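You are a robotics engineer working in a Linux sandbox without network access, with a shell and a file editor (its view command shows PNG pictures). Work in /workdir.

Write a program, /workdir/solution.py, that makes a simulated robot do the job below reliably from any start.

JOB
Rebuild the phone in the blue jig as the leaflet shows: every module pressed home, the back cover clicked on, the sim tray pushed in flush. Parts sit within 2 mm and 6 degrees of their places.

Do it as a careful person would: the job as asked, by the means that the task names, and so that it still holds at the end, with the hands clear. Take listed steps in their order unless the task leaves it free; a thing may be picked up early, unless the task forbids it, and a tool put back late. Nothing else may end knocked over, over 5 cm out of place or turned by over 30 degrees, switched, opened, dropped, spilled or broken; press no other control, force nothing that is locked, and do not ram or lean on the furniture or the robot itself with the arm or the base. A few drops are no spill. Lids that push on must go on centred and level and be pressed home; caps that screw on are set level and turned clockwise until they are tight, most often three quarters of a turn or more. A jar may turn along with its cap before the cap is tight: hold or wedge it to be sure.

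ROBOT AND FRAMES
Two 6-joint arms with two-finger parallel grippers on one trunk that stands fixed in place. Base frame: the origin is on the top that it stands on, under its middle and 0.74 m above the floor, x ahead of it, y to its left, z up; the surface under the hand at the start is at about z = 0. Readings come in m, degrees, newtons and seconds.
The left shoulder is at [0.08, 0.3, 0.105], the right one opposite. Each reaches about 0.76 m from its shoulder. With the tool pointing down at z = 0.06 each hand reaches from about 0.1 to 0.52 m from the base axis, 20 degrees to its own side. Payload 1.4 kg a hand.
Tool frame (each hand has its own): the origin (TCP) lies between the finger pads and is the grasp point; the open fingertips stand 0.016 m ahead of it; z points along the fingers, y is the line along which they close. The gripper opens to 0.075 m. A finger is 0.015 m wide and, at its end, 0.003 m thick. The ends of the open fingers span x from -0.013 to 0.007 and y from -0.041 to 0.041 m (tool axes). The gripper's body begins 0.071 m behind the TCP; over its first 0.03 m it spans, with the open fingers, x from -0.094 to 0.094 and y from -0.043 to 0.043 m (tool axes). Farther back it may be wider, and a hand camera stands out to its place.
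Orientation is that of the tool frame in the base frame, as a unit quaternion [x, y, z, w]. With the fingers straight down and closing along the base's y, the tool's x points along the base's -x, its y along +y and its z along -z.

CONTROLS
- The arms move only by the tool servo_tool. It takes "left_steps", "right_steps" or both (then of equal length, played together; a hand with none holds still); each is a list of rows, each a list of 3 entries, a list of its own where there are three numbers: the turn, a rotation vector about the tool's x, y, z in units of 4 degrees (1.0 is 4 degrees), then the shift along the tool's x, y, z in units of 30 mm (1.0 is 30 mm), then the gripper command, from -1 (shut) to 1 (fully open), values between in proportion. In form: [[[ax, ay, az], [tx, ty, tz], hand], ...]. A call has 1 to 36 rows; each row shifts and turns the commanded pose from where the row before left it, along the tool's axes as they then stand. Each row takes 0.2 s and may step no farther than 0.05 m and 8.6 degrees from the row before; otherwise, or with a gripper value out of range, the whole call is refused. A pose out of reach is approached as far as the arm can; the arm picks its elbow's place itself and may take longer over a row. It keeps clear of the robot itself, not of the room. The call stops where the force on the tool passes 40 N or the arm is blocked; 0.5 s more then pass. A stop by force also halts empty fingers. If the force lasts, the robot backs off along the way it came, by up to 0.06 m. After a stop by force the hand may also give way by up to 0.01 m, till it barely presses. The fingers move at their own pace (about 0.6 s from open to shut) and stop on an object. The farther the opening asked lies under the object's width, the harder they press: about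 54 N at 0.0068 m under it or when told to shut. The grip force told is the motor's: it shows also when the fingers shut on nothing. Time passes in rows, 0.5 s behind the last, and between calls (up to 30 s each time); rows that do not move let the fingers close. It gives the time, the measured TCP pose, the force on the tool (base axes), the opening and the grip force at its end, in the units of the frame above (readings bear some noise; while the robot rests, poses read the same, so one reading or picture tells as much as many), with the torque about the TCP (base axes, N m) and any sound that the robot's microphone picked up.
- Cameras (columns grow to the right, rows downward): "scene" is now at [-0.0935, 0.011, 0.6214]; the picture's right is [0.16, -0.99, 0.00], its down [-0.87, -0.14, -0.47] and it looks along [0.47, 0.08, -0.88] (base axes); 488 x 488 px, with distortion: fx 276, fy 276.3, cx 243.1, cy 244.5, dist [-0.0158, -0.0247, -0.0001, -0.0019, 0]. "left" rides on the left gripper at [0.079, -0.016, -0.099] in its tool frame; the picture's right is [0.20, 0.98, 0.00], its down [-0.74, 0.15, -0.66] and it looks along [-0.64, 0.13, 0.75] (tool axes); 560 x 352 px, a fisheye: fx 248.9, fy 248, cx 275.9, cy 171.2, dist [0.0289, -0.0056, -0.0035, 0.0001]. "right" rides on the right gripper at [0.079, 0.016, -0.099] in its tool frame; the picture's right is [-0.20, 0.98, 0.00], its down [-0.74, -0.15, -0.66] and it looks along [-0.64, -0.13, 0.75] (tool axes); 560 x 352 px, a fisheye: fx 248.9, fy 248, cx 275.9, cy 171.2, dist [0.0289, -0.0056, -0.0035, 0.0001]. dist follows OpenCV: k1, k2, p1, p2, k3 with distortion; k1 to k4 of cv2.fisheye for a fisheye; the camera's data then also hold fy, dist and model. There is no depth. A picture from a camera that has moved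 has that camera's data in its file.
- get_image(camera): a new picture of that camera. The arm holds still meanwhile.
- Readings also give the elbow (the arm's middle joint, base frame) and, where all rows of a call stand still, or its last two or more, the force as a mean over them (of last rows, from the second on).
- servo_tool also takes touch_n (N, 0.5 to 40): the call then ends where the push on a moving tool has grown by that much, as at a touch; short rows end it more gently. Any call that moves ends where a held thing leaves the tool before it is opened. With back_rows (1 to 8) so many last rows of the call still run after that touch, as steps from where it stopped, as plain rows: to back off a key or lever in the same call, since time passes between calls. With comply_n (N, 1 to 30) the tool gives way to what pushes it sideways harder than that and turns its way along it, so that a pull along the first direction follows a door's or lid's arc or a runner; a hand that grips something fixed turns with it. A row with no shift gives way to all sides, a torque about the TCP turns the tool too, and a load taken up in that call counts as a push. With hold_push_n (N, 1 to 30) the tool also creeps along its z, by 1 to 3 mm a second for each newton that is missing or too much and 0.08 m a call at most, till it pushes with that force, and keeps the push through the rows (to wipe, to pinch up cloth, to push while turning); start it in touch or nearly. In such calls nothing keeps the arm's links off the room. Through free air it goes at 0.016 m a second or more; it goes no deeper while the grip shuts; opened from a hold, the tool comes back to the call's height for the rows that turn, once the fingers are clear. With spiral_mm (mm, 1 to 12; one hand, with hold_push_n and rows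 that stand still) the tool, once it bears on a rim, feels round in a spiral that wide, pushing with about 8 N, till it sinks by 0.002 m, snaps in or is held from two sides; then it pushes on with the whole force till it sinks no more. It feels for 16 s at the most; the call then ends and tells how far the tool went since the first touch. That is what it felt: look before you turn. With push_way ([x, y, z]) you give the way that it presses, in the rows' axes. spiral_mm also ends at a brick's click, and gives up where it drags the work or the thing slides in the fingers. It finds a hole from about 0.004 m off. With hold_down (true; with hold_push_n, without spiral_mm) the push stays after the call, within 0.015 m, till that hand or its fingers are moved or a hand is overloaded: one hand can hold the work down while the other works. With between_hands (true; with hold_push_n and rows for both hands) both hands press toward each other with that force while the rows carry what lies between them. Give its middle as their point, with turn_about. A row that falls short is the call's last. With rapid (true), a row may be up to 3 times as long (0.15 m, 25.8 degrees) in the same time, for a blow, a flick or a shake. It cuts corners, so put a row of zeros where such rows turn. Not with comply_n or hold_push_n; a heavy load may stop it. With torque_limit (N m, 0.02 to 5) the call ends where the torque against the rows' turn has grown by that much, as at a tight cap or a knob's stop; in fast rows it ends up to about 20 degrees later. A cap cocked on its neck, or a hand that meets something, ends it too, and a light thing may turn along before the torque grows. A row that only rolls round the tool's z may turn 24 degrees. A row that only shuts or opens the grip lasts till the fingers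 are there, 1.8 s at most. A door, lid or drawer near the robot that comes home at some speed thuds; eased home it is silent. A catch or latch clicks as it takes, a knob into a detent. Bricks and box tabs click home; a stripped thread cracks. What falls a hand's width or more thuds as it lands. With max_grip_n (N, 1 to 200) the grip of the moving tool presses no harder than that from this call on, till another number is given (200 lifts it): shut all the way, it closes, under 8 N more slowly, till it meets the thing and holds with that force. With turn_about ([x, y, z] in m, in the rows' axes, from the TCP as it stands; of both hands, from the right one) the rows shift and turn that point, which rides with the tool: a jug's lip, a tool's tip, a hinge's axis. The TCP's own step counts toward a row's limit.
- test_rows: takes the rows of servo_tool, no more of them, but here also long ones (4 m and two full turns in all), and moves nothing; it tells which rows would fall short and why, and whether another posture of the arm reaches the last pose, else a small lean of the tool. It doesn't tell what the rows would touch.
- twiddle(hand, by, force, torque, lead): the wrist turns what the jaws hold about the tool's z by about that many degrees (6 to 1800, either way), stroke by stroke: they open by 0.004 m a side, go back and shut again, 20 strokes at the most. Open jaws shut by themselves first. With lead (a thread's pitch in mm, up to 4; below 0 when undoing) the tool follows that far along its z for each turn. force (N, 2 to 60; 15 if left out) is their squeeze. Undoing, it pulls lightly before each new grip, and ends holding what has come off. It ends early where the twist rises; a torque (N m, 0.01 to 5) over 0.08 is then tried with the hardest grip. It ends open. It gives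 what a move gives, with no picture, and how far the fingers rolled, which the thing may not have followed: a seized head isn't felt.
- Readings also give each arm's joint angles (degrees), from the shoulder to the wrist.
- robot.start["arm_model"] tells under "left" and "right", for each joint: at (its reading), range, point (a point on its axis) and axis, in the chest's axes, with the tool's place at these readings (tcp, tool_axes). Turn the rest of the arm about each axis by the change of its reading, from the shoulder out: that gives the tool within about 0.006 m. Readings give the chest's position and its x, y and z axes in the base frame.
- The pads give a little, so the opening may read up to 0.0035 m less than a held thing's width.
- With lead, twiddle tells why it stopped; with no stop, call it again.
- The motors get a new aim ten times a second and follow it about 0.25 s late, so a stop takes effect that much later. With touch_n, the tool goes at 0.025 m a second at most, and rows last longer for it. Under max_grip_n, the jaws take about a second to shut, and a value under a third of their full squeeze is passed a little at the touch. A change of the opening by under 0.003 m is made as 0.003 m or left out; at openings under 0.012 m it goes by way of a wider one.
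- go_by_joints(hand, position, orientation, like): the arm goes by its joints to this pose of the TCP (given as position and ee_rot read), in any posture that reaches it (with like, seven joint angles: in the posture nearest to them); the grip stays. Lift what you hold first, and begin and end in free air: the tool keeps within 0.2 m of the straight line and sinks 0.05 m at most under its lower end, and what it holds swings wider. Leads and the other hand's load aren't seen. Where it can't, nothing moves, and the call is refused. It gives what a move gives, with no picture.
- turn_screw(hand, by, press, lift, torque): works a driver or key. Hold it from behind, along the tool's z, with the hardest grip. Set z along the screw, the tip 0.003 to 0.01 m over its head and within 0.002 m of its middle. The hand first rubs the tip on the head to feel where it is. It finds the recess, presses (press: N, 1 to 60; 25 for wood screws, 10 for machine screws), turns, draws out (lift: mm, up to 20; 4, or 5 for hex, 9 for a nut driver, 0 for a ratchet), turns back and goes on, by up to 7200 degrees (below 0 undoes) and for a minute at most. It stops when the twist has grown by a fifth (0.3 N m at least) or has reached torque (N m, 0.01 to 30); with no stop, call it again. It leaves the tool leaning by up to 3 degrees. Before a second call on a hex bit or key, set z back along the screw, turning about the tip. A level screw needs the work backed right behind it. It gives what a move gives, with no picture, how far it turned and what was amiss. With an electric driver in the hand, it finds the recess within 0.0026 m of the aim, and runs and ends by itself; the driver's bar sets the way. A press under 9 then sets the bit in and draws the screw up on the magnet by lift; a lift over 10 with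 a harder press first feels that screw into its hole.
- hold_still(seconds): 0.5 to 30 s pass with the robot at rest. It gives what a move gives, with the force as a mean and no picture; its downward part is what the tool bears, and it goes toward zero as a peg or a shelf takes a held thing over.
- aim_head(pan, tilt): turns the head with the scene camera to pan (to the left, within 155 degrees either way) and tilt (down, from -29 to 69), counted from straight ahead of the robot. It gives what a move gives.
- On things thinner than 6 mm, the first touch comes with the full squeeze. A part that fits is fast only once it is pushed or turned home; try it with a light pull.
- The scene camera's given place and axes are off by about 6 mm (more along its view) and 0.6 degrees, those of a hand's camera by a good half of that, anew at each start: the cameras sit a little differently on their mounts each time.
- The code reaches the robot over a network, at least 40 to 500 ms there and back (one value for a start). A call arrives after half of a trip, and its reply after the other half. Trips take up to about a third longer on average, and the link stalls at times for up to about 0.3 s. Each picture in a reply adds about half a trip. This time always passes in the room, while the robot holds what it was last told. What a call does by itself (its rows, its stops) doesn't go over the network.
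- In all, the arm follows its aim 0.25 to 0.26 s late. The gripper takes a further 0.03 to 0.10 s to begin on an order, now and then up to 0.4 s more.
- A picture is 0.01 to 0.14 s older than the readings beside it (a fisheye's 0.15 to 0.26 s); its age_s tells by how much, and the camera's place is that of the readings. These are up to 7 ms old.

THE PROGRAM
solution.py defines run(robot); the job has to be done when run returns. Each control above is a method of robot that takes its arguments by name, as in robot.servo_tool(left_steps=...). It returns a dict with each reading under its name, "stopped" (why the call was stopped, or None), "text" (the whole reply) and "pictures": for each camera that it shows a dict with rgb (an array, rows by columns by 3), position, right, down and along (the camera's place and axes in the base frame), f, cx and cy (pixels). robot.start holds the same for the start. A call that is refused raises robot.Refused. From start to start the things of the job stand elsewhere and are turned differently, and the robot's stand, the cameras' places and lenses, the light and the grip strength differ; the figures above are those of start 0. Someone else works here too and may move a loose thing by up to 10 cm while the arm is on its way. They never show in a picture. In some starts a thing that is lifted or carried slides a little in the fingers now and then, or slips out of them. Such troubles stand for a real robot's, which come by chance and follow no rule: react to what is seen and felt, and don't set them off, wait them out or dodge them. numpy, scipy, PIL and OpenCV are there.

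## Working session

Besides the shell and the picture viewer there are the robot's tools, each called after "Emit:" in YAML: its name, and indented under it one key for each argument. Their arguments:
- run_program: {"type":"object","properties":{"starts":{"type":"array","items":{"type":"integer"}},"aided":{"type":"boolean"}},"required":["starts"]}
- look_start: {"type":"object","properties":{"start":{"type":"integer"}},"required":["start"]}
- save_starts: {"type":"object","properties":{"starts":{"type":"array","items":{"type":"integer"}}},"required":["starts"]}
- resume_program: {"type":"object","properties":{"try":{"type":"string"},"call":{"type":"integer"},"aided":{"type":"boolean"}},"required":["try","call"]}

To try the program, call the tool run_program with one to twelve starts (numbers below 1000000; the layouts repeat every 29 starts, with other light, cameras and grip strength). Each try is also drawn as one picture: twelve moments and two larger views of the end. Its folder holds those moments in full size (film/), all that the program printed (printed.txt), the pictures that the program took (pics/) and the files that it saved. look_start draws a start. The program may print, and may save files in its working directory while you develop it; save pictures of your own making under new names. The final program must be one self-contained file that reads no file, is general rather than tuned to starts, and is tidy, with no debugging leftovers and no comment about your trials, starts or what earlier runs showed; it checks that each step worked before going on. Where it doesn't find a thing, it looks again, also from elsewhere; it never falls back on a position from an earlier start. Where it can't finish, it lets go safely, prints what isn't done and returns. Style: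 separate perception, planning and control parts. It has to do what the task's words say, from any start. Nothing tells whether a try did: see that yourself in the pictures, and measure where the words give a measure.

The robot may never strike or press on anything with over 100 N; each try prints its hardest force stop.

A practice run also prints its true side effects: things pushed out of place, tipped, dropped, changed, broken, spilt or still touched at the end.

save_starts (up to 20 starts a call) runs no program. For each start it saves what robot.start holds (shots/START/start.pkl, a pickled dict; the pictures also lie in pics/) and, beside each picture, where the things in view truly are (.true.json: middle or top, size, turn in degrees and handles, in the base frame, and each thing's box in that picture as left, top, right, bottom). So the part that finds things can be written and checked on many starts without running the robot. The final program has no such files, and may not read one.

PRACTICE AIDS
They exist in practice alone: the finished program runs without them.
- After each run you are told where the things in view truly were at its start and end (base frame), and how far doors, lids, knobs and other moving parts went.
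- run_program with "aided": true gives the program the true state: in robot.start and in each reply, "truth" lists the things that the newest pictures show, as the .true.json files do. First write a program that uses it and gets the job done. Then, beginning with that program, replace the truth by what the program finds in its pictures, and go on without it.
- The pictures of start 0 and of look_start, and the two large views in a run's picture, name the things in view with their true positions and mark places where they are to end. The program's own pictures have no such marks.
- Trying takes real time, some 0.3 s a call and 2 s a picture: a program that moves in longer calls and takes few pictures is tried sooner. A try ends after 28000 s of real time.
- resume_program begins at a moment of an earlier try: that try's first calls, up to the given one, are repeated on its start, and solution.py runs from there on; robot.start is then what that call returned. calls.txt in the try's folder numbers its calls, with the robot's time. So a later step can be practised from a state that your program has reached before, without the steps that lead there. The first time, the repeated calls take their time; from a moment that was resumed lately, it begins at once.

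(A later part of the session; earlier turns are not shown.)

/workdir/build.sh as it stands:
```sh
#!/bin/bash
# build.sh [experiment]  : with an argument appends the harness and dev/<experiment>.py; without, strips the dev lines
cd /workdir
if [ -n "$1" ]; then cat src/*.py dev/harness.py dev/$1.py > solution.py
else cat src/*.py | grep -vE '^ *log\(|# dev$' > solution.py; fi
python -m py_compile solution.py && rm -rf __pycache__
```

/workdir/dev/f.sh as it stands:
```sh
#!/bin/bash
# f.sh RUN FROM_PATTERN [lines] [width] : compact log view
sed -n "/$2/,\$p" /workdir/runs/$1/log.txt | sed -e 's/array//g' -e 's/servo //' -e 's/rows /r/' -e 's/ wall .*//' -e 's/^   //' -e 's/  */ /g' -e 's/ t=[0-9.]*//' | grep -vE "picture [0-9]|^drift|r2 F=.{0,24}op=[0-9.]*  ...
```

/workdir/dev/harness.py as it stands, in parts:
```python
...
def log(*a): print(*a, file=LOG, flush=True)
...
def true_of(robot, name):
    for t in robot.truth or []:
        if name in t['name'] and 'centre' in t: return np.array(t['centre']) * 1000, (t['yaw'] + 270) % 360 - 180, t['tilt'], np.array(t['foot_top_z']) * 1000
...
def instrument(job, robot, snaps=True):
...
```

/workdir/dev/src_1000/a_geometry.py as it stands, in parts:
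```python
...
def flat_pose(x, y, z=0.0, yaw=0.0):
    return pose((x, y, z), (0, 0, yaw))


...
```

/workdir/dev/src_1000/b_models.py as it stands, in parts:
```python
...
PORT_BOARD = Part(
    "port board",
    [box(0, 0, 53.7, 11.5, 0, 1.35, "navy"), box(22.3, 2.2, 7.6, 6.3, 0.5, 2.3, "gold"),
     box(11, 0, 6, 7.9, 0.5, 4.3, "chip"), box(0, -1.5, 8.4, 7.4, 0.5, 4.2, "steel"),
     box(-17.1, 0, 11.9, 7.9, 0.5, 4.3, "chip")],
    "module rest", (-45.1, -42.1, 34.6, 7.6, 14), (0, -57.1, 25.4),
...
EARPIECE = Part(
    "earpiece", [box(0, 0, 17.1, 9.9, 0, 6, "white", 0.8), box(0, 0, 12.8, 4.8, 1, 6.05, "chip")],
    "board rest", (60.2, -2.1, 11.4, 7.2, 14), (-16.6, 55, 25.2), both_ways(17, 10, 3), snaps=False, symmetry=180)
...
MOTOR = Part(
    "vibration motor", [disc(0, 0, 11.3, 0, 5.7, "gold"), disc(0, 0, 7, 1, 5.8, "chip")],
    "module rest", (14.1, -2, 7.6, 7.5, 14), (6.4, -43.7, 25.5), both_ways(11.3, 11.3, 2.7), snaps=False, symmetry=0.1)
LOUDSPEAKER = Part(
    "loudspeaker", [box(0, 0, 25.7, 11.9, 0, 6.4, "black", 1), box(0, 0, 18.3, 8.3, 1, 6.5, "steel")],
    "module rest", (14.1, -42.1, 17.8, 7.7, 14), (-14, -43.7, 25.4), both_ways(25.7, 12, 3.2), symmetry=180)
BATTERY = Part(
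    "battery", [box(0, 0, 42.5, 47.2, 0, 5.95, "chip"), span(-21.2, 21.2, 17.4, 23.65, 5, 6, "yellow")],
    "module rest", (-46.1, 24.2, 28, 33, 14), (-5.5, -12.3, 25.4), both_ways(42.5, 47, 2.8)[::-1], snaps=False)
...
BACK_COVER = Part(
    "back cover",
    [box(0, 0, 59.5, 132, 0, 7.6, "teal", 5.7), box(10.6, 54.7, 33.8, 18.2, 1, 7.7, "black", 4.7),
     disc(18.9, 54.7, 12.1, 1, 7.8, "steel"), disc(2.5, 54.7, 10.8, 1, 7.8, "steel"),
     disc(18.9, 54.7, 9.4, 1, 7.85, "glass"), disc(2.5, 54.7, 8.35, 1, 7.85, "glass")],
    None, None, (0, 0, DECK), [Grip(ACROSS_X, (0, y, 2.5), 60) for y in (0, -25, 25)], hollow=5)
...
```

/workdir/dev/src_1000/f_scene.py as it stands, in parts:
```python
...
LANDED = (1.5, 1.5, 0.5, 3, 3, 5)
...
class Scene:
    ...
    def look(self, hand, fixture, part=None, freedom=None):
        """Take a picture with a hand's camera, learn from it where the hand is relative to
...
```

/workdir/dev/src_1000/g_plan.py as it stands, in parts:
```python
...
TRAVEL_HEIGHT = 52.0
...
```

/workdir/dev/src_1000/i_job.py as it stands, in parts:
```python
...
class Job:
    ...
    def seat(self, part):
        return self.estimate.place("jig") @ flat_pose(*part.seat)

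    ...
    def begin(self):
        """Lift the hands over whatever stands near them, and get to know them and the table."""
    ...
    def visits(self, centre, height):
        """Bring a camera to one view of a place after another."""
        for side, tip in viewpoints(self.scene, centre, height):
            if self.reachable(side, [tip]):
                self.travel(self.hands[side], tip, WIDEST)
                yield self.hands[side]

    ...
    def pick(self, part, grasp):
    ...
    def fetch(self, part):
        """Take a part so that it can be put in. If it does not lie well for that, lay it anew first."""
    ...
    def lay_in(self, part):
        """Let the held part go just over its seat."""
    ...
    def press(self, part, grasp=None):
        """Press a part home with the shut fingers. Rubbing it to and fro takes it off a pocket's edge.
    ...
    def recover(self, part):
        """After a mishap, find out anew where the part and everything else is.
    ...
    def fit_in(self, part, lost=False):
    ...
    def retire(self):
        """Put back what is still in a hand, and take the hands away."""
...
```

```bash
cd /workdir && cat dev/t54.py dev/t71.py dev/t73.py dev/recs.py dev/t72.py; grep -n "==" runs/036_start88/log.txt
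```

```text
import sys,pickle,numpy as np,glob,re
for d in sorted(glob.glob('/workdir/runs/'+sys.argv[1]+'*')):
    try: r=pickle.load(open(d+'/rec.pkl','rb'))['rec']
    except Exception: continue
    steps=[(int(m.group(1)),m.group(2)) for m in re.finditer(r'== @(\d+) (\w+ \w+ ?\w*)',open(d+'/log.txt').read())]
    lines={int(m.group(1)):m.group(2) for m in re.finditer(r'#(\d+) (.*)',open(d+'/log.txt').read())}
    off=min(lines)-1 if lines else 0
    prev=None; pz={}
    for i,(n,k,rep) in enumerate(r):
        T={t['name']:t for t in rep.get('truth') or [] if 'centre' in t}
        t=T.get('vibration motor')
        if not t: continue
        step=[s for c,s in steps if c<i+1+off]; step=step[-1] if step else ''
        if prev and 26.5<prev['centre'][2]*1000<28.6 and prev['tilt']<3 and 'vibr' not in step and (abs(t['yaw']-prev['yaw'])>1.5 or abs(t['tilt']-prev['tilt'])>1.5):
            key=step.split()[1]; held=[(round(pz.get(nm,0)),round(v['centre'][2]*1000)) for nm,v in T.items() if key in nm and 'rest' not in nm]
            print(d[-11:],i+1+off,step,'dyaw',t['yaw']-prev['yaw'],'tilt',t['tilt'],held,re.sub(r't=[\d.]+ ','',lines[i+1+off])[6:90])
        prev=t; pz.update({nm:v['centre'][2]*1000 for nm,v in T.items()})
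import sys; sys.path.insert(0,'/workdir/dev')
from recs import *
name=sys.argv[1]; part=next(p for p in LEAFLET_ORDER if name in p.name)
for run in sys.argv[2:]:
  for d in sorted(glob.glob('/workdir/runs/'+run+'*')):
    run=os.path.basename(d)
    for n,l in looks_of(run).items():
        if l['fixture']!='jig' or l['parts'][part.name]['holder']!='jig' or l['parts']['back cover']['holder'] in('jig','left','right'): continue
        t=next((t for t in l['truth'] if name in t['name'] and 'centre' in t),None)
        if t is None or (l['part']!=part.name and t['tilt']<4): continue
        S=FIXTURES['jig']+[s for k,w in l['parts'].items() if w['holder']=='jig' and k!=part.name for s in moved(PARTS[k].solids,w['pose'])]
        B=[Body(S,l['anchor']),Body(finger_solids(l['opening'],0.3)+PALM,l['mount'],mask=True)]
        B+=[Body(PARTS[k].solids,l['mount']@w['pose'],mask=True) for k,w in l['parts'].items() if w['holder']==l['side']]
        sub=Body(part.solids,l['anchor']@flat_pose(*part.seat),(1.5,1.5,0.5,12,12,5))
        ok=measure(l['lens'],l['img'],B+[sub],sub)
        rel=twist_of(inverse(l['anchor']@flat_pose(*part.seat))@sub.pose)
        print(run[-3:],n,l['part']==part.name,'true',t['tilt'],'m%.2f e%.2f px%d'%(sub.match,sub.evidence,sub.pixels),rel.round(1),'tilt %.1f'%np.hypot(*rel[3:5]),'sd',np.sqrt(np.diag(sub.covariance))[3:5].round(1) if sub.covariance is not None else None)
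import sys; sys.path.insert(0,'/workdir/dev')
from recs import *
part=MOTOR; data=[]
for d in sorted(glob.glob('/workdir/runs/036*')):
    run=os.path.basename(d)
    for n,l in looks_of(run).items():
        if l['fixture']!='jig' or l['parts'][part.name]['holder']!='jig' or l['part']!=part.name: continue
        t=next((t for t in l['truth'] if 'motor' in t['name'] and 'centre' in t),None)
        S=FIXTURES['jig']+[s for k,w in l['parts'].items() if w['holder']=='jig' and k!=part.name for s in moved(PARTS[k].solids,w['pose'])]
        data.append(dict(run=run,n=n,tilt=t['tilt'],S=S,anchor=l['anchor'],mask=Body(finger_solids(l['opening'],0.3)+PALM,l['mount'],mask=True),lens=l['lens'],img=l['img']))
pickle.dump([{k:v for k,v in d.items() if k not in('S','mask','lens')} for d in data],open('/tmp/x.pkl','wb'))
def cone(d0,z0,d1,z1,colour): return Solid(np.vstack([disc(0,0,d0,z0-4,z0,colour).points,disc(0,0,d1,z0,z1,colour).points]),colour)
def model(dia,bev,bh,dd,h,up=0.1):
    return [Solid(np.vstack([disc(0,0,dia,0,h-bh,'gold').points,disc(0,0,dia-2*bev,1,h,'gold').points]),'gold'),disc(0,0,dd,1,h+up,'chip')]
def cost(p,sel):
    sol=model(*p); tot=[]
    for d in sel:
        B=[Body(d['S'],d['anchor']),d['mask']]; sub=Body(sol,d.get('pose',d['anchor']@flat_pose(*part.seat)),(1.5,1.5,0.02,.02,.02,.02))
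        fit_bodies(d['lens'],d['img'],B+[sub],2 if 'pose' in d else 5); d.setdefault('pose',sub.pose)
        if 'w' not in d:
            c=d['lens'].project(carry(sub.pose,(0,0,5))).round().astype(int); d['w']=(slice(c[1]-16,c[1]+17),slice(c[0]-16,c[0]+17))
        s=Comparison(d['lens'],d['img'],B+[sub],d['w'])
        if 'm' not in d: d['m']=grow(s.drawing.share([2])>0.5,2)&s.valid
        tot.append(np.log((s.error[d['m']]**2).mean()))
    return np.mean(tot)
if __name__=='__main__':
    sel=[d for d in data if d['tilt']<2][::2]; p=np.array([11.8,0.6,0.6,6.3,5.8,0.1]); best=cost(p,sel); print('old',cost([11.3,0.01,0.01,7,5.7,0.1],sel),best)
    for step in (0.3,0.3,0.15):
        for i in range(6):
            for s in (1,-1):
                while True:
                    q=p.copy(); q[i]+=s*step
                    if q.min()<0.01: break
                    c=cost(q,sel)
                    if c<best: p,best=q,c
                    else: break
        print(p,best,flush=True)
from core import *
import pickle
def looks_of(run):
    d=pickle.load(open('/workdir/runs/%s/rec.pkl'%run,'rb')); lenses={s:Lens(d['start']['pictures'][s]) for s in ('left','right')}
    pics=[(k['camera'],r) for n,k,r in d['rec'] if n=='get_image']
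    first=min(d['looks']) if d['looks'] else 0
    if 'first_pic' in d: first=d['first_pic']+1
    out={}
    for n,l in d['looks'].items():
        cam,r=pics[n-first]; assert cam==l['side']
        out[n]=dict(l,lens=lenses[cam],img=r['pictures'][cam]['rgb'].astype(np.float32),reply=r,run=run,n=n)
    return out
PARTS={p.name:p for p in LEAFLET_ORDER}
import sys; sys.path.insert(0,'/workdir/dev')
from recs import *
part=next(p for p in LEAFLET_ORDER if sys.argv[1] in p.name); out=[]
for a in sys.argv[2:]:
    run,ns=a.split(':'); L=looks_of(run)
    for n in ns.split(','):
        l=L[int(n)]
        S=FIXTURES['jig']+[s for k,w in l['parts'].items() if w['holder']=='jig' and k!=part.name for s in moved(PARTS[k].solids,w['pose'])]
        B=[Body(S,l['anchor']),Body(finger_solids(l['opening'],0.3)+PALM,l['mount'],mask=True)]
        sub=Body(part.solids,l['anchor']@flat_pose(*part.seat),(1.5,1.5,0.02,.02,.02,5))
        measure(l['lens'],l['img'],B+[sub],sub)
        c=l['lens'].project(carry(sub.pose,(0,0,4))).round().astype(int); w=(slice(c[1]-20,c[1]+20),slice(c[0]-20,c[0]+20))
        s=Comparison(l['lens'],l['img'],B+[sub],w)
        out+=[cv2.resize(((x.clip(0,255)/255)**0.7*255).astype(np.uint8)[::-1,::-1],None,fx=6,fy=6,interpolation=cv2.INTER_CUBIC) for x in (s.seen,s.model)]
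mont(out,6,'/workdir/pics/a.png',1)
1:== @0 begin wall 1
4:== @2 survey wall 7
15:== @3 fit_in port board wall 13
16:== @3 fetch port board wall 13
17:== @3 choose port board  wall 13
19:== @4 pick port board right yaw 0 pitch 0 cost 1.1 wall 16
34:== @14 lay_in port board wall 38
65:== @33 press port board right yaw 0 pitch 0 cost 1.1 wall 82
83:== @45 fit_in main board wall 104
84:== @45 fetch main board wall 104
85:== @45 choose main board  wall 104
88:== @47 pick main board left yaw 0 pitch 0 cost 0.1 wall 109
101:== @55 lay_in main board wall 127
122:== @66 press main board left yaw 0 pitch 0 cost 0.1 wall 156
136:== @75 fit_in radio shield wall 172
137:== @75 fetch radio shield wall 172
138:== @75 choose radio shield  wall 172
140:== @76 pick radio shield left yaw 0 pitch 0 cost 0.3 wall 174
160:== @91 lay_in radio shield wall 197
182:== @103 press radio shield left yaw 0 pitch 0 cost 0.3 wall 221
198:== @114 fit_in shield plate wall 239
199:== @114 fetch shield plate wall 239
200:== @114 choose shield plate  wall 239
202:== @115 pick shield plate left yaw 0 pitch 0 cost 0.0 wall 239
215:== @123 lay_in shield plate wall 253
238:== @136 press shield plate left yaw 0 pitch 0 cost 0.0 wall 281
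252:== @145 fit_in earpiece wall 297
253:== @145 fetch earpiece wall 297
254:== @145 choose earpiece  wall 297
256:== @146 pick earpiece left yaw 0 pitch 0 cost 0.0 wall 297
270:== @155 lay_in earpiece wall 313
298:== @171 press earpiece left yaw 0 pitch 0 cost 0.0 wall 343
316:== @183 fit_in small camera wall 366
317:== @183 fetch small camera wall 366
318:== @183 choose small camera  wall 366
320:== @184 pick small camera left yaw 0 pitch 0 cost 0.0 wall 367
344:== @202 lay_in small camera wall 388
373:== @219 press small camera left yaw 0 pitch 0 cost 0.0 wall 415
388:== @229 fit_in large camera wall 431
389:== @229 fetch large camera wall 431
390:== @229 choose large camera  wall 431
392:== @230 pick large camera left yaw 0 pitch 0 cost 0.0 wall 431
409:== @242 lay_in large camera wall 448
441:== @262 press large camera left yaw 0 pitch 0 cost 0.0 wall 484
455:== @271 fit_in loudspeaker wall 500
456:== @271 fetch loudspeaker wall 500
457:== @271 choose loudspeaker  wall 500
460:== @273 pick loudspeaker right yaw 0 pitch 0 cost 1.4 wall 503
479:== @287 lay_in loudspeaker wall 522
518:== @312 press loudspeaker right yaw 0 pitch 0 cost 1.4 wall 563
534:== @322 fit_in vibration motor wall 577
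535:== @322 fetch vibration motor wall 577
536:== @322 choose vibration motor  wall 577
538:== @323 pick vibration motor right yaw 0 pitch 0 cost 2.3 wall 577
557:== @336 lay_in vibration motor wall 594
580:== @349 press vibration motor right yaw 0 pitch 0 cost 2.3 wall 616
599:== @362 fit_in battery wall 641
600:== @362 fetch battery wall 641
601:== @362 choose battery  wall 641
603:== @363 pick battery right yaw 90 pitch 0 cost 4.8 wall 642
617:== @372 lay_in battery wall 661
640:== @385 press battery right yaw 90 pitch 0 cost 4.8 wall 688
659:== @398 fit_in link strip wall 713
660:== @398 fetch link strip wall 713
661:== @398 choose link strip  wall 713
663:== @399 pick link strip right yaw 90 pitch 0 cost 6.7 wall 714
689:== @419 lay_in link strip wall 739
709:== @429 press link strip right yaw 90 pitch 0 cost 6.7 wall 762
722:== @437 inspect  wall 776
723:== @437 is_seated earpiece wall 776
729:== @441 is_seated vibration motor wall 785
735:== @445 is_seated battery wall 795
741:== @449 fit_in back cover wall 804
742:== @449 fetch back cover wall 804
743:== @449 choose back cover  wall 804
745:== @450 pick back cover left yaw -90 pitch 0 cost 4.3 wall 804
759:== @459 lay_in back cover wall 820
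791:== @481 press back cover left yaw -90 pitch 0 cost 4.3 wall 863
808:== @493 fit_in sim tray wall 882
809:== @493 fetch sim tray wall 882
810:== @493 choose sim tray  wall 882
812:== @494 pick sim tray left yaw 0 pitch 30 cost 0.0 wall 883
833:== @509 insert sim tray wall 906
860:== @524 push_flush sim tray wall 931
861:== @524 first_reachable  wall 931
878:== @538 is_flush sim tray wall 953
879:== @538 first_reachable  wall 953
888:== @543 retire wall 960
890:== @544 end
```

```bash
cd /workdir && cat dev/t70.py; export OMP_NUM_THREADS=1; python dev/t70.py 036; dev/f.sh 036_start93 "press vibration" 24
```

```text
import sys,glob,re,numpy as np
for d in sorted(glob.glob('/workdir/runs/'+sys.argv[1]+'*')):
    out=[]; cur=None
    for l in open(d+'/log.txt'):
        m=re.match(r'== @\d+ press (\w+) ?(\w*) (left|right)?',l)
        if m: cur=m.group(1)[:4]+('' if not m.group(3) else '' ); side=(m.group(3) or m.group(2))[:1].upper()
        if l.startswith('touch'): t=float(re.findall(r'-?\d+\.?\d*',l)[2])
        if l.startswith('after'): out.append('%s%s %4.1f/%4.1f'%(side,cur,t,float(re.findall(r'-?\d+\.?\d*',l)[2])))
    print(d[-3:],' '.join(out))
103 Rport  1.6/ 0.3 Lmain  1.2/-0.0 Lradi  1.9/ 0.6 Lshie  1.8/ 0.7 Learp  0.6/ 0.7 Lsmal  1.4/ 0.3 Llarg  1.6/ 0.5 Rloud  1.1/-0.1 Rvibr -0.1/-0.6 Lbatt  0.4/ 0.1 Rlink  0.8/-0.3 Rback  0.8/-0.4
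104 Rport  1.2/ 0.6 Lmain  0.3/-0.8 Lradi  1.3/-0.0 Lshie  1.1/-0.0 Learp -0.5/-0.5 Lsmal  0.5/-0.7 Llarg  1.2/ 0.2 Rloud  0.2/-0.9 Lvibr -1.0/-1.1 Lbatt -0.3/-0.3 Llink  1.1/ 0.2 Lback -0.8/-2.1
t87 Rport  1.4/ 0.3 Lmain  1.0/ 0.1 Lradi  1.0/ 0.0 Lshie  1.3/ 0.2 Learp -0.1/-0.3 Lsmal  0.9/-0.2 Llarg  1.1/ 0.2 Rloud  1.3/ 0.5 Rvibr -0.4/-0.4 Rbatt -0.2/-0.1 Rlink  1.3/ 0.5 Lback  0.7/-0.4
t88 Rport  1.6/ 0.0 Lmain  0.6/-0.3 Lradi  1.1/ 0.0 Lshie  1.5/ 0.4 Learp  0.8/ 0.7 Lsmal  0.3/-0.7 Llarg  0.9/ 0.0 Rloud  1.2/ 0.1 Rvibr -0.2/-0.2 Rbatt  0.2/-0.0 Rlink  0.9/ 0.1 Lback  0.5/-0.9
t89 Rport  1.2/ 0.3 Lmain  0.4/-0.7 Lradi  1.6/ 0.7 Lshie  0.9/ 0.1 Learp  0.2/ 0.0 Lsmal  0.6/-0.5 Llarg  1.1/-0.1 Rloud  1.1/-0.2 Rvibr -1.0/-0.4 Rbatt -0.2/-0.2 Rlink  1.2/ 0.2 Rback  0.8/ 0.1
t90 Rport  0.9/ 0.1 Lmain  0.1/-0.9 Lradi  1.2/-0.3 Lshie  0.8/-0.1 Learp -0.7/-0.7 Lsmal  0.4/-0.7 Llarg  0.9/-0.1 Rloud  0.3/-0.5 Rvibr -0.9/-0.8 Rbatt -0.4/-0.8 Rlink  1.4/-0.0 Lback -0.8/-1.9
t92 Rport  1.5/ 0.4 Lmain  1.0/-0.2 Lradi  1.6/ 0.6 Lshie  1.9/ 0.6 Learp  0.4/ 0.3 Lsmal  1.3/ 0.1 Llarg  1.1/ 0.0 Rloud  0.9/-0.1 Rvibr -0.4/-0.2 Rbatt -0.0/-0.3 Rlink  1.9/ 0.6 Lback  1.1/-0.0
t93 Rport  1.3/ 0.2 Lmain  0.7/-0.6 Lradi  1.3/ 0.2 Lshie  1.0/ 0.1 Learp -0.2/ 0.1 Lsmal  1.1/-0.3 Llarg  1.8/ 0.4 Rloud  1.1/-0.1 Rvibr  0.5/ 0.5 Rbatt  0.4/ 0.7 Rlink  0.8/-0.3 Lback -0.2/-0.8
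t94 Rport  2.1/ 0.9 Lmain  0.9/-0.4 Lradi  1.4/ 0.6 Lshie  0.8/-0.2 Learp -0.7/-0.6 Lsmal  0.9/-0.4 Llarg  1.4/-0.1 Rloud  1.7/ 1.0 Rvibr  1.4/ 2.5 Rvibr  1.4/ 1.1 Mvibr  1.4/ 1.7 Mvibr  1.4/ 1.9 Mvibr  1.4/ 1.7 Lvibr -0.1/-0.2 Lbatt -0.3/-0.2 Llink  1.7/ 0.8 Lback -0.5/-1.7
t95 Rport  1.1/-0.1 Lmain  0.3/-0.6 Lradi  1.1/-0.1 Lshie  1.2/-0.1 Learp -0.0/-0.3 Lsmal  0.8/-0.3 Llarg  0.9/ 0.0 Rloud  0.7/-0.4 Rvibr -0.7/-0.2 Rbatt -0.4/ 0.1 Rlink  0.9/-0.3 Lback -0.3/-1.3
t96 Rport  1.6/ 0.1 Lmain  0.8/-0.2 Lradi  1.5/ 0.4 Lshie  1.4/ 0.4 Learp  0.2/ 0.2 Lsmal  0.9/ 0.0 Llarg  1.0/ 0.1 Rloud  1.0/ 0.1 Rvibr  0.0/-0.3 Rbatt  1.5/ 0.3 Rlink  1.5/ 0.1 Lback  0.3/-0.7
t97 Rport  1.6/ 0.7 Lmain  0.5/-0.4 Lmain  0.5/-0.7 Lmain  0.5/-0.9 Lradi  1.2/-0.0 Lshie  1.3/ 0.2 Learp -0.3/-0.1 Lsmal  1.0/-0.0 Llarg  1.2/ 0.0 Rloud  1.6/ 0.7 Rvibr  0.4/ 0.3 Rbatt  0.9/ 0.9 Rlink  1.4/ 0.2 Lback  0.2/-0.5
== @341 press vibration motor right yaw 0 pitch 0 cost 0.0
L83 jig m0.90 s0.7 jump [-0.1 -0.1 0.1] tip [ 6. -43.6 35.5]
#345 right r4 F=[1.0, -0.2, 2.3] op=0.0 gf=44.8 
touch [0.12 0.23 0.45]
#346 right r18 F=[0.9, 0.3, 6.8] op=0.0 gf=45.0 
#347 right r5 F=[2.9, 3.3, 3.3] op=0.0 gf=44.4 
#348 right r3 F=[0.9, 1.4, 11.6] op=0.0 gf=43.8 
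#349 right r3 F=[1.6, 1.4, 19.4] op=0.0 gf=44.2 
#350 right r5 F=[0.9, 0.4, 1.7] op=0.0 gf=44.6 
after [-1.25 1.71 0.47] False
#351 right r3 F=[0.3, 0.1, -0.4] op=0.0 gf=44.6 
#352 right r1 F=[-0.5, 0.2, -0.4] op=20.2 gf=0.1 
L84 jig m0.91 s1.5 jump [ 0.4 -0.1 -0.2] tip [ 5.9 -41.7 46.7] | m0.84 e0.62 px399 rel [ 0.2 -1.5 0.1 -5.4 -1.2 -3.1] TRUE [274. -25. 29.] 1 tilt 12
RESULT vibration motor (([274., -25., 29.]), 1.0, 12, ([24., 33.])) (([268., 20., 26.]), 0.0, 0, ([22., 30.]))
== @353 fit_in battery
== @353 fetch battery
== @353 choose battery 
== @354 pick battery right yaw 90 pitch 0 cost 1.1
#355 right r18 F=[1.3, 1.0, 0.4] op=55.1 gf=0.1 
L85 mod m0.86 s3.2 jump [ 0.8 -0.4 1.3] tip [-45. 24.6 53.4] | m0.90 e0.70 px2221 rel [-0.1 0.4 0. 0. -0. 0.1] TRUE [ 139. -156. 17.] 17 tilt 0
L86 mod m0.85 s2.2 jump [-0.4 0.4 -0. ] tip [-46. 25.2 25.3] | m0.89 e0.64 px2633 rel [-0.2 0.3 0. -0. 0. -0.1] TRUE [ 139. -156. 17.] 17 tilt 0
#359 right r3 F=[0.1, 0.8, 0.8] op=55.1 gf=0.0 
L87 mod m0.84 s1.1 jump [ 0.3 -0.4 0.1] tip [-45.3 23.7 17. ] | m0.88 e0.62 px2753 rel [-0.2 0.3 -0. -0. 0. -0. ] TRUE [ 139. -156. 17.] 17 tilt 0
L88 mod m0.83 s1.1 jump [0.1 0.1 0.1] tip [-45.6 24.1 17.3] | m0.87 e0.62 px2752 rel [-0.2 0.3 0. -0. 0. 0. ] TRUE [ 139. -156. 17.] 17 tilt 0
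```

```bash
cd /workdir && cat > dev/exp19.py <<'EOF'
def main(robot):
    job = Job(robot); instrument(job, robot, False); job.begin()
    rng = np.random.default_rng(int(abs(robot.start['pictures']['scene']['cx']) * 1000))
    G = globals(); seat0, height0 = job.seat, release_height
    def mot():
        t = true_of(robot, 'vibration motor'); return t and (t[0][2], t[1], t[2])
    def offset_lay(part, size, extra=0.0, yaw=0.0):
        a = rng.uniform(0, 2 * np.pi); off = flat_pose(size * np.cos(a), size * np.sin(a), 0, yaw)
        job.seat = lambda p: seat0(p) @ off; G['release_height'] = lambda *k: height0(*k) + extra
        log('OFFSET', part.name, off[:2, 3], 'extra', extra, 'yaw', yaw)
        try: job.lay_in(part)
        finally: job.seat = seat0; G['release_height'] = height0
    def cycle(part, size):
        for attempt in range(3):
            try:
                if attempt: job.recover(part)
                if job.scene.parts[part].holder not in job.hands: job.fetch(part)
                break
            except Trouble as t: log('TROUBLE', t)
        else: return False
        try: offset_lay(part, size)
        except Trouble as t: log('TROUBLE', t)
        if job.scene.parts[part].holder != 'jig': return False
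        log('LANDED', part.name, true_of(robot, part.name))
        try: job.press(part, job.grasp)
        except Trouble as t: log('TROUBLE', t)
        first = robot.pics
        for hand in islice(job.visits(job.seat(part)[:3, 3], TRAVEL_HEIGHT), 4):
            job.scene.look(hand, 'jig', part, LANDED)
        log('SET', part.name, first, robot.pics, true_of(robot, part.name))
        return True
    job.fit_in(PORT_BOARD); job.fit_in(LOUDSPEAKER)
    for part, count in ((EARPIECE, 4), (MOTOR, 6)):
        for i in range(count):
            if not cycle(part, rng.uniform(0.7, 1.5) if i < count - 1 else 0): break
    try:
        job.fit_in(BATTERY)
        job.fetch(BACK_COVER)
        for i in range(7):
            log('MOTOR before', mot())
            offset_lay(BACK_COVER, rng.choice([0, 0.7, 1.2, 1.7]), rng.choice([2.0, 3.5]), rng.choice([0, 0.5, -0.5]))
            log('COVER', true_of(robot, 'back cover'), true_of(robot, 'phone frame'), 'MOTOR', mot())
            if i < 6: job.pick(BACK_COVER, job.grasp)
        job.press(BACK_COVER, job.grasp)
        log('COVER', true_of(robot, 'back cover'), true_of(robot, 'phone frame'), 'MOTOR', mot())
    except Trouble as t: log('STOPPED', t)
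    job.retire()
EOF
./build.sh exp19 && ls dev/resume.txt
```

```text
ls: cannot access 'dev/resume.txt': No such file or directory
```

Emit:
run_program:
  starts: [87,88,89,90,92,93]
  aided: true

```text
start 87: the program ran to its end; ended at 797 s after 547 calls; force stops 0; side effects: none; picture: runs/037_start87/film.png
truly, at the start (base frame, m): earpiece middle [0.332, 0.247, 0.017], turned -90.0 degrees; phone battery middle [0.162, -0.096, 0.017], turned -91.0 degrees; loaded sim tray middle [0.274, 0.221, 0.015], turned -90.0 degrees; main board middle [0.227, 0.279, 0.016], turned -90.0 degrees; shield plate middle [0.217, 0.221, 0.015], turned -90.0 degrees; radio shield middle [0.332, 0.209, 0.015], turned -90.0 degrees; large camera middle [0.29, 0.285, 0.018], turned -90.0 degrees; small camera middle [0.332, 0.285, 0.018], turned -90.0 degrees; port board middle [0.162, -0.162, 0.016], turned -91.0 degrees; loudspeaker middle [0.221, -0.163, 0.017], turned -91.0 degrees; link strip middle [0.268, -0.118, 0.017], turned -91.0 degrees; back cover middle [0.314, 0.092, 0.004], turned 84.0 degrees; thumb nut middle [0.378, 0.44, 0.015], turned 90.0 degrees; board rest middle [0.272, 0.249, 0.008], turned -90.0 degrees; thumb nut middle [0.318, 0.44, 0.015], turned 90.0 degrees; beeper middle [0.262, 0.444, 0.014], turned -90.0 degrees
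truly, at the end (base frame, m): loaded sim tray middle [0.274, 0.221, 0.015], turned -90.0 degrees; main board middle [0.227, 0.279, 0.016], turned -90.0 degrees; shield plate middle [0.217, 0.221, 0.015], turned -90.0 degrees; radio shield middle [0.332, 0.209, 0.015], turned -90.0 degrees; link strip middle [0.268, -0.118, 0.017], turned -91.0 degrees; back cover middle [0.218, 0.07, 0.031], turned -90.0 degrees; board rest middle [0.272, 0.249, 0.008], turned -90.0 degrees; coin battery middle [0.232, 0.444, 0.016], turned -90.0 degrees; beeper middle [0.262, 0.444, 0.014], turned -90.0 degrees; thumb nut middle [0.318, 0.44, 0.015], turned 90.0 degrees; socket clamp middle [0.172, 0.458, 0.016], turned -90.0 degrees; hard disk middle [0.26, 0.52, 0.056], turned 0.0 degrees; chip rest middle [0.208, 0.49, 0.01], turned -90.0 degrees; thumb nut middle [0.378, 0.44, 0.015], turned 90.0 degrees; flash drive middle [0.224, 0.508, 0.016], turned -90.0 degrees; processor middle [0.166, 0.53, 0.017], turned -90.0 degrees

start 88: the program ran to its end; ended at 1074 s after 760 calls; force stops 0; side effects: none; picture: runs/037_start88/film.png
truly, at the start (base frame, m): earpiece middle [0.404, 0.253, 0.017], turned -88.0 degrees; vibration motor middle [0.353, -0.192, 0.017], turned -74.0 degrees; phone battery middle [0.288, -0.184, 0.017], turned -74.0 degrees; loaded sim tray middle [0.347, 0.225, 0.015], turned -88.0 degrees; main board middle [0.299, 0.282, 0.016], turned -88.0 degrees; shield plate middle [0.29, 0.224, 0.015], turned -88.0 degrees; radio shield middle [0.406, 0.215, 0.015], turned -88.0 degrees; large camera middle [0.361, 0.29, 0.018], turned -88.0 degrees; small camera middle [0.403, 0.291, 0.018], turned -88.0 degrees;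 port board middle [0.307, -0.247, 0.016], turned -74.0 degrees; loudspeaker middle [0.364, -0.231, 0.017], turned -74.0 degrees; link strip middle [0.395, -0.174, 0.017], turned -74.0 degrees; back cover middle [0.416, 0.036, 0.004], turned -89.0 degrees; board rest middle [0.344, 0.253, 0.008], turned -88.0 degrees; thumb nut middle [0.418, 0.39, 0.015], turned 90.0 degrees; beeper middle [0.362, 0.394, 0.014], turned -90.0 degrees
truly, at the end (base frame, m): loaded sim tray middle [0.347, 0.225, 0.015], turned -88.0 degrees; main board middle [0.299, 0.282, 0.016], turned -88.0 degrees; shield plate middle [0.29, 0.224, 0.015], turned -88.0 degrees; radio shield middle [0.406, 0.215, 0.015], turned -88.0 degrees; large camera middle [0.361, 0.29, 0.018], turned -88.0 degrees; link strip middle [0.395, -0.174, 0.017], turned -74.0 degrees; back cover middle [0.318, 0.02, 0.031], turned -90.0 degrees; socket clamp middle [0.272, 0.408, 0.016], turned -90.0 degrees; coin battery middle [0.332, 0.394, 0.016], turned -90.0 degrees; board rest middle [0.344, 0.253, 0.008], turned -88.0 degrees; beeper middle [0.362, 0.394, 0.014], turned -90.0 degrees; chip rest middle [0.308, 0.44, 0.01], turned -90.0 degrees; flash drive middle [0.324, 0.458, 0.016], turned -90.0 degrees; hard disk middle [0.36, 0.47, 0.056], turned 0.0 degrees; processor middle [0.266, 0.48, 0.017], turned -90.0 degrees; thumb nut middle [0.418, 0.39, 0.015], turned 90.0 degrees

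start 89: the program ran to its end; ended at 1108 s after 863 calls; force stops 0; side effects: none; picture: runs/037_start89/film.png
truly, at the start (base frame, m): earpiece middle [0.297, 0.223, 0.017], turned -86.0 degrees; phone battery middle [0.169, -0.181, 0.017], turned -76.0 degrees; loaded sim tray middle [0.241, 0.193, 0.015], turned -86.0 degrees; main board middle [0.19, 0.247, 0.016], turned -86.0 degrees; shield plate middle [0.184, 0.189, 0.015], turned -86.0 degrees; radio shield middle [0.299, 0.185, 0.015], turned -86.0 degrees; large camera middle [0.252, 0.258, 0.018], turned -86.0 degrees; small camera middle [0.294, 0.261, 0.018], turned -86.0 degrees; port board middle [0.187, -0.245, 0.016], turned -76.0 degrees; loudspeaker middle [0.244, -0.23, 0.017], turned -76.0 degrees; link strip middle [0.277, -0.174, 0.017], turned -76.0 degrees; back cover middle [0.44, -0.028, 0.004], turned 59.0 degrees; thumb nut middle [0.418, 0.39, 0.015], turned 90.0 degrees; beeper middle [0.362, 0.394, 0.014], turned -90.0 degrees; coin battery middle [0.332, 0.394, 0.016], turned -90.0 degrees; thumb nut middle [0.478, 0.39, 0.015], turned 90.0 degrees
truly, at the end (base frame, m): earpiece middle [0.301, 0.075, 0.028], turned -90.0 degrees; phone battery middle [0.312, 0.008, 0.028], turned -90.0 degrees; loaded sim tray middle [0.241, 0.193, 0.015], turned -86.0 degrees; main board middle [0.19, 0.247, 0.016], turned -86.0 degrees; shield plate middle [0.184, 0.189, 0.015], turned -86.0 degrees; radio shield middle [0.299, 0.185, 0.015], turned -86.0 degrees; port board middle [0.318, -0.037, 0.027], turned -90.0 degrees; loudspeaker middle [0.304, -0.024, 0.028], turned -90.0 degrees; link strip middle [0.277, -0.174, 0.017], turned -76.0 degrees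; back cover middle [0.318, 0.02, 0.031], turned -90.0 degrees; socket clamp middle [0.272, 0.408, 0.016], turned -90.0 degrees; board rest middle [0.237, 0.22, 0.008], turned -86.0 degrees; chip rest middle [0.308, 0.44, 0.01], turned -90.0 degrees; processor middle [0.266, 0.48, 0.017], turned -90.0 degrees; module rest middle [0.22, -0.193, 0.007], turned -76.0 degrees; flash drive middle [0.324, 0.458, 0.016], turned -90.0 degrees

start 90: the program ran to its end; ended at 896 s after 532 calls; force stops 0; side effects: none; picture: runs/037_start90/film.png
truly, at the start (base frame, m): earpiece middle [0.358, 0.204, 0.017], turned -82.0 degrees; vibration motor middle [0.366, -0.199, 0.017], turned -86.0 degrees; phone battery middle [0.305, -0.177, 0.017], turned -86.0 degrees; loaded sim tray middle [0.304, 0.17, 0.015], turned -82.0 degrees; main board middle [0.25, 0.221, 0.016], turned -82.0 degrees; shield plate middle [0.248, 0.163, 0.015], turned -82.0 degrees; radio shield middle [0.363, 0.166, 0.015], turned -82.0 degrees; large camera middle [0.311, 0.236, 0.018], turned -82.0 degrees; small camera middle [0.353, 0.241, 0.018], turned -82.0 degrees; port board middle [0.31, -0.243, 0.016], turned -86.0 degrees; loudspeaker middle [0.369, -0.239, 0.017], turned -86.0 degrees; link strip middle [0.412, -0.19, 0.017], turned -86.0 degrees; back cover middle [0.178, -0.081, 0.004], turned -83.0 degrees; thumb nut middle [0.418, 0.39, 0.015], turned 90.0 degrees; beeper middle [0.362, 0.394, 0.014], turned -90.0 degrees; coin battery middle [0.332, 0.394, 0.016], turned -90.0 degrees
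truly, at the end (base frame, m): earpiece middle [0.301, 0.075, 0.028], turned -90.0 degrees; vibration motor middle [0.324, -0.024, 0.028], turned -74.0 degrees; phone battery middle [0.312, 0.007, 0.028], turned -90.0 degrees; loaded sim tray middle [0.304, 0.17, 0.015], turned -82.0 degrees; main board middle [0.25, 0.221, 0.016], turned -82.0 degrees; shield plate middle [0.248, 0.163, 0.015], turned -82.0 degrees; radio shield middle [0.363, 0.166, 0.015], turned -82.0 degrees; large camera middle [0.311, 0.236, 0.018], turned -82.0 degrees; small camera middle [0.353, 0.241, 0.018], turned -82.0 degrees; port board middle [0.318, -0.037, 0.027], turned -90.0 degrees; loudspeaker middle [0.304, -0.024, 0.028], turned -90.0 degrees; link strip middle [0.412, -0.19, 0.017], turned -86.0 degrees; back cover middle [0.165, -0.141, 0.004], turned -85.0 degrees; socket clamp middle [0.272, 0.408, 0.016], turned -90.0 degrees; coin battery middle [0.332, 0.394, 0.016], turned -90.0 degrees; chip rest middle [0.308, 0.44, 0.01], turned -90.0 degrees

start 92: the program ran to its end; ended at 980 s after 719 calls; force stops 0; side effects: none; picture: runs/037_start92/film.png
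truly, at the start (base frame, m): earpiece middle [0.372, 0.288, 0.017], turned -108.0 degrees; vibration motor middle [0.249, -0.127, 0.017], turned -70.0 degrees; phone battery middle [0.183, -0.124, 0.017], turned -70.0 degrees; loaded sim tray middle [0.309, 0.281, 0.015], turned -108.0 degrees; main board middle [0.282, 0.35, 0.016], turned -108.0 degrees; shield plate middle [0.255, 0.298, 0.015], turned -108.0 degrees; radio shield middle [0.361, 0.252, 0.015], turned -108.0 degrees; large camera middle [0.344, 0.337, 0.018], turned -108.0 degrees; small camera middle [0.384, 0.324, 0.018], turned -108.0 degrees; port board middle [0.207, -0.185, 0.016], turned -70.0 degrees; loudspeaker middle [0.263, -0.165, 0.017], turned -70.0 degrees; link strip middle [0.29, -0.106, 0.017], turned -70.0 degrees; back cover middle [0.424, 0.022, 0.004], turned 86.0 degrees; board rest middle [0.316, 0.308, 0.008], turned -108.0 degrees; thumb nut middle [0.418, 0.44, 0.015], turned 90.0 degrees; beeper middle [0.362, 0.444, 0.014], turned -90.0 degrees
truly, at the end (base frame, m): loaded sim tray middle [0.309, 0.281, 0.015], turned -108.0 degrees; main board middle [0.282, 0.35, 0.016], turned -108.0 degrees; shield plate middle [0.255, 0.298, 0.015], turned -108.0 degrees; link strip middle [0.29, -0.106, 0.017], turned -70.0 degrees; back cover middle [0.318, 0.069, 0.033], turned -89.0 degrees; board rest middle [0.316, 0.308, 0.008], turned -108.0 degrees; socket clamp middle [0.272, 0.458, 0.016], turned -90.0 degrees; chip rest middle [0.308, 0.49, 0.01], turned -90.0 degrees; processor middle [0.266, 0.53, 0.017], turned -90.0 degrees; module rest middle [0.235, -0.13, 0.007], turned -70.0 degrees; hard disk middle [0.36, 0.52, 0.056], turned 0.0 degrees; open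 phone frame middle [0.318, 0.07, 0.026], turned -90.0 degrees; yellow cloth middle [0.274, -0.671, 0.003], its own corners [[0.094, -0.517, 0.003], [0.12, -0.838, 0.003], [0.443, -0.819, 0.003], [0.417, -0.497, 0.003]], 100% lying open; phone leaflet middle [0.588, 0.152, 0.133], turned -91.0 degrees; computer test frame middle [0.333, 0.73, 0.025], turned -90.0 degrees

start 93: the program ran to its end; ended at 1055 s after 759 calls; force stops 0; side effects: none; picture: runs/037_start93/film.png
truly, at the start (base frame, m): earpiece middle [0.29, 0.242, 0.017], turned -71.0 degrees; phone battery middle [0.139, -0.156, 0.017], turned -73.0 degrees; loaded sim tray middle [0.244, 0.198, 0.015], turned -71.0 degrees; main board middle [0.181, 0.237, 0.016], turned -71.0 degrees; shield plate middle [0.191, 0.179, 0.015], turned -71.0 degrees; radio shield middle [0.303, 0.206, 0.015], turned -71.0 degrees; large camera middle [0.238, 0.264, 0.018], turned -71.0 degrees; small camera middle [0.278, 0.278, 0.018], turned -71.0 degrees; port board middle [0.16, -0.218, 0.016], turned -73.0 degrees; loudspeaker middle [0.216, -0.201, 0.017], turned -73.0 degrees; link strip middle [0.246, -0.143, 0.017], turned -73.0 degrees; back cover middle [0.415, 0.139, 0.004], turned -83.0 degrees; thumb nut middle [0.368, 0.39, 0.015], turned 90.0 degrees; thumb nut middle [0.428, 0.39, 0.015], turned 90.0 degrees; beeper middle [0.312, 0.394, 0.014], turned -90.0 degrees; coin battery middle [0.282, 0.394, 0.016], turned -90.0 degrees
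truly, at the end (base frame, m): loaded sim tray middle [0.244, 0.198, 0.015], turned -71.0 degrees; main board middle [0.181, 0.237, 0.016], turned -71.0 degrees; shield plate middle [0.191, 0.179, 0.015], turned -71.0 degrees; link strip middle [0.246, -0.143, 0.017], turned -73.0 degrees; back cover middle [0.268, 0.02, 0.031], turned -90.0 degrees; socket clamp middle [0.222, 0.408, 0.016], turned -90.0 degrees; coin battery middle [0.282, 0.394, 0.016], turned -90.0 degrees; hard disk middle [0.31, 0.47, 0.056], turned 0.0 degrees; chip rest middle [0.258, 0.44, 0.01], turned -90.0 degrees; board rest middle [0.233, 0.224, 0.008], turned -71.0 degrees; flash drive middle [0.274, 0.458, 0.016], turned -90.0 degrees; thumb nut middle [0.368, 0.39, 0.015], turned 90.0 degrees; processor middle [0.216, 0.48, 0.017], turned -90.0 degrees; module rest middle [0.19, -0.165, 0.007], turned -73.0 degrees; thumb nut middle [0.428, 0.39, 0.015], turned 90.0 degrees; open phone frame middle [0.268, 0.02, 0.026], turned -90.0 degrees
```

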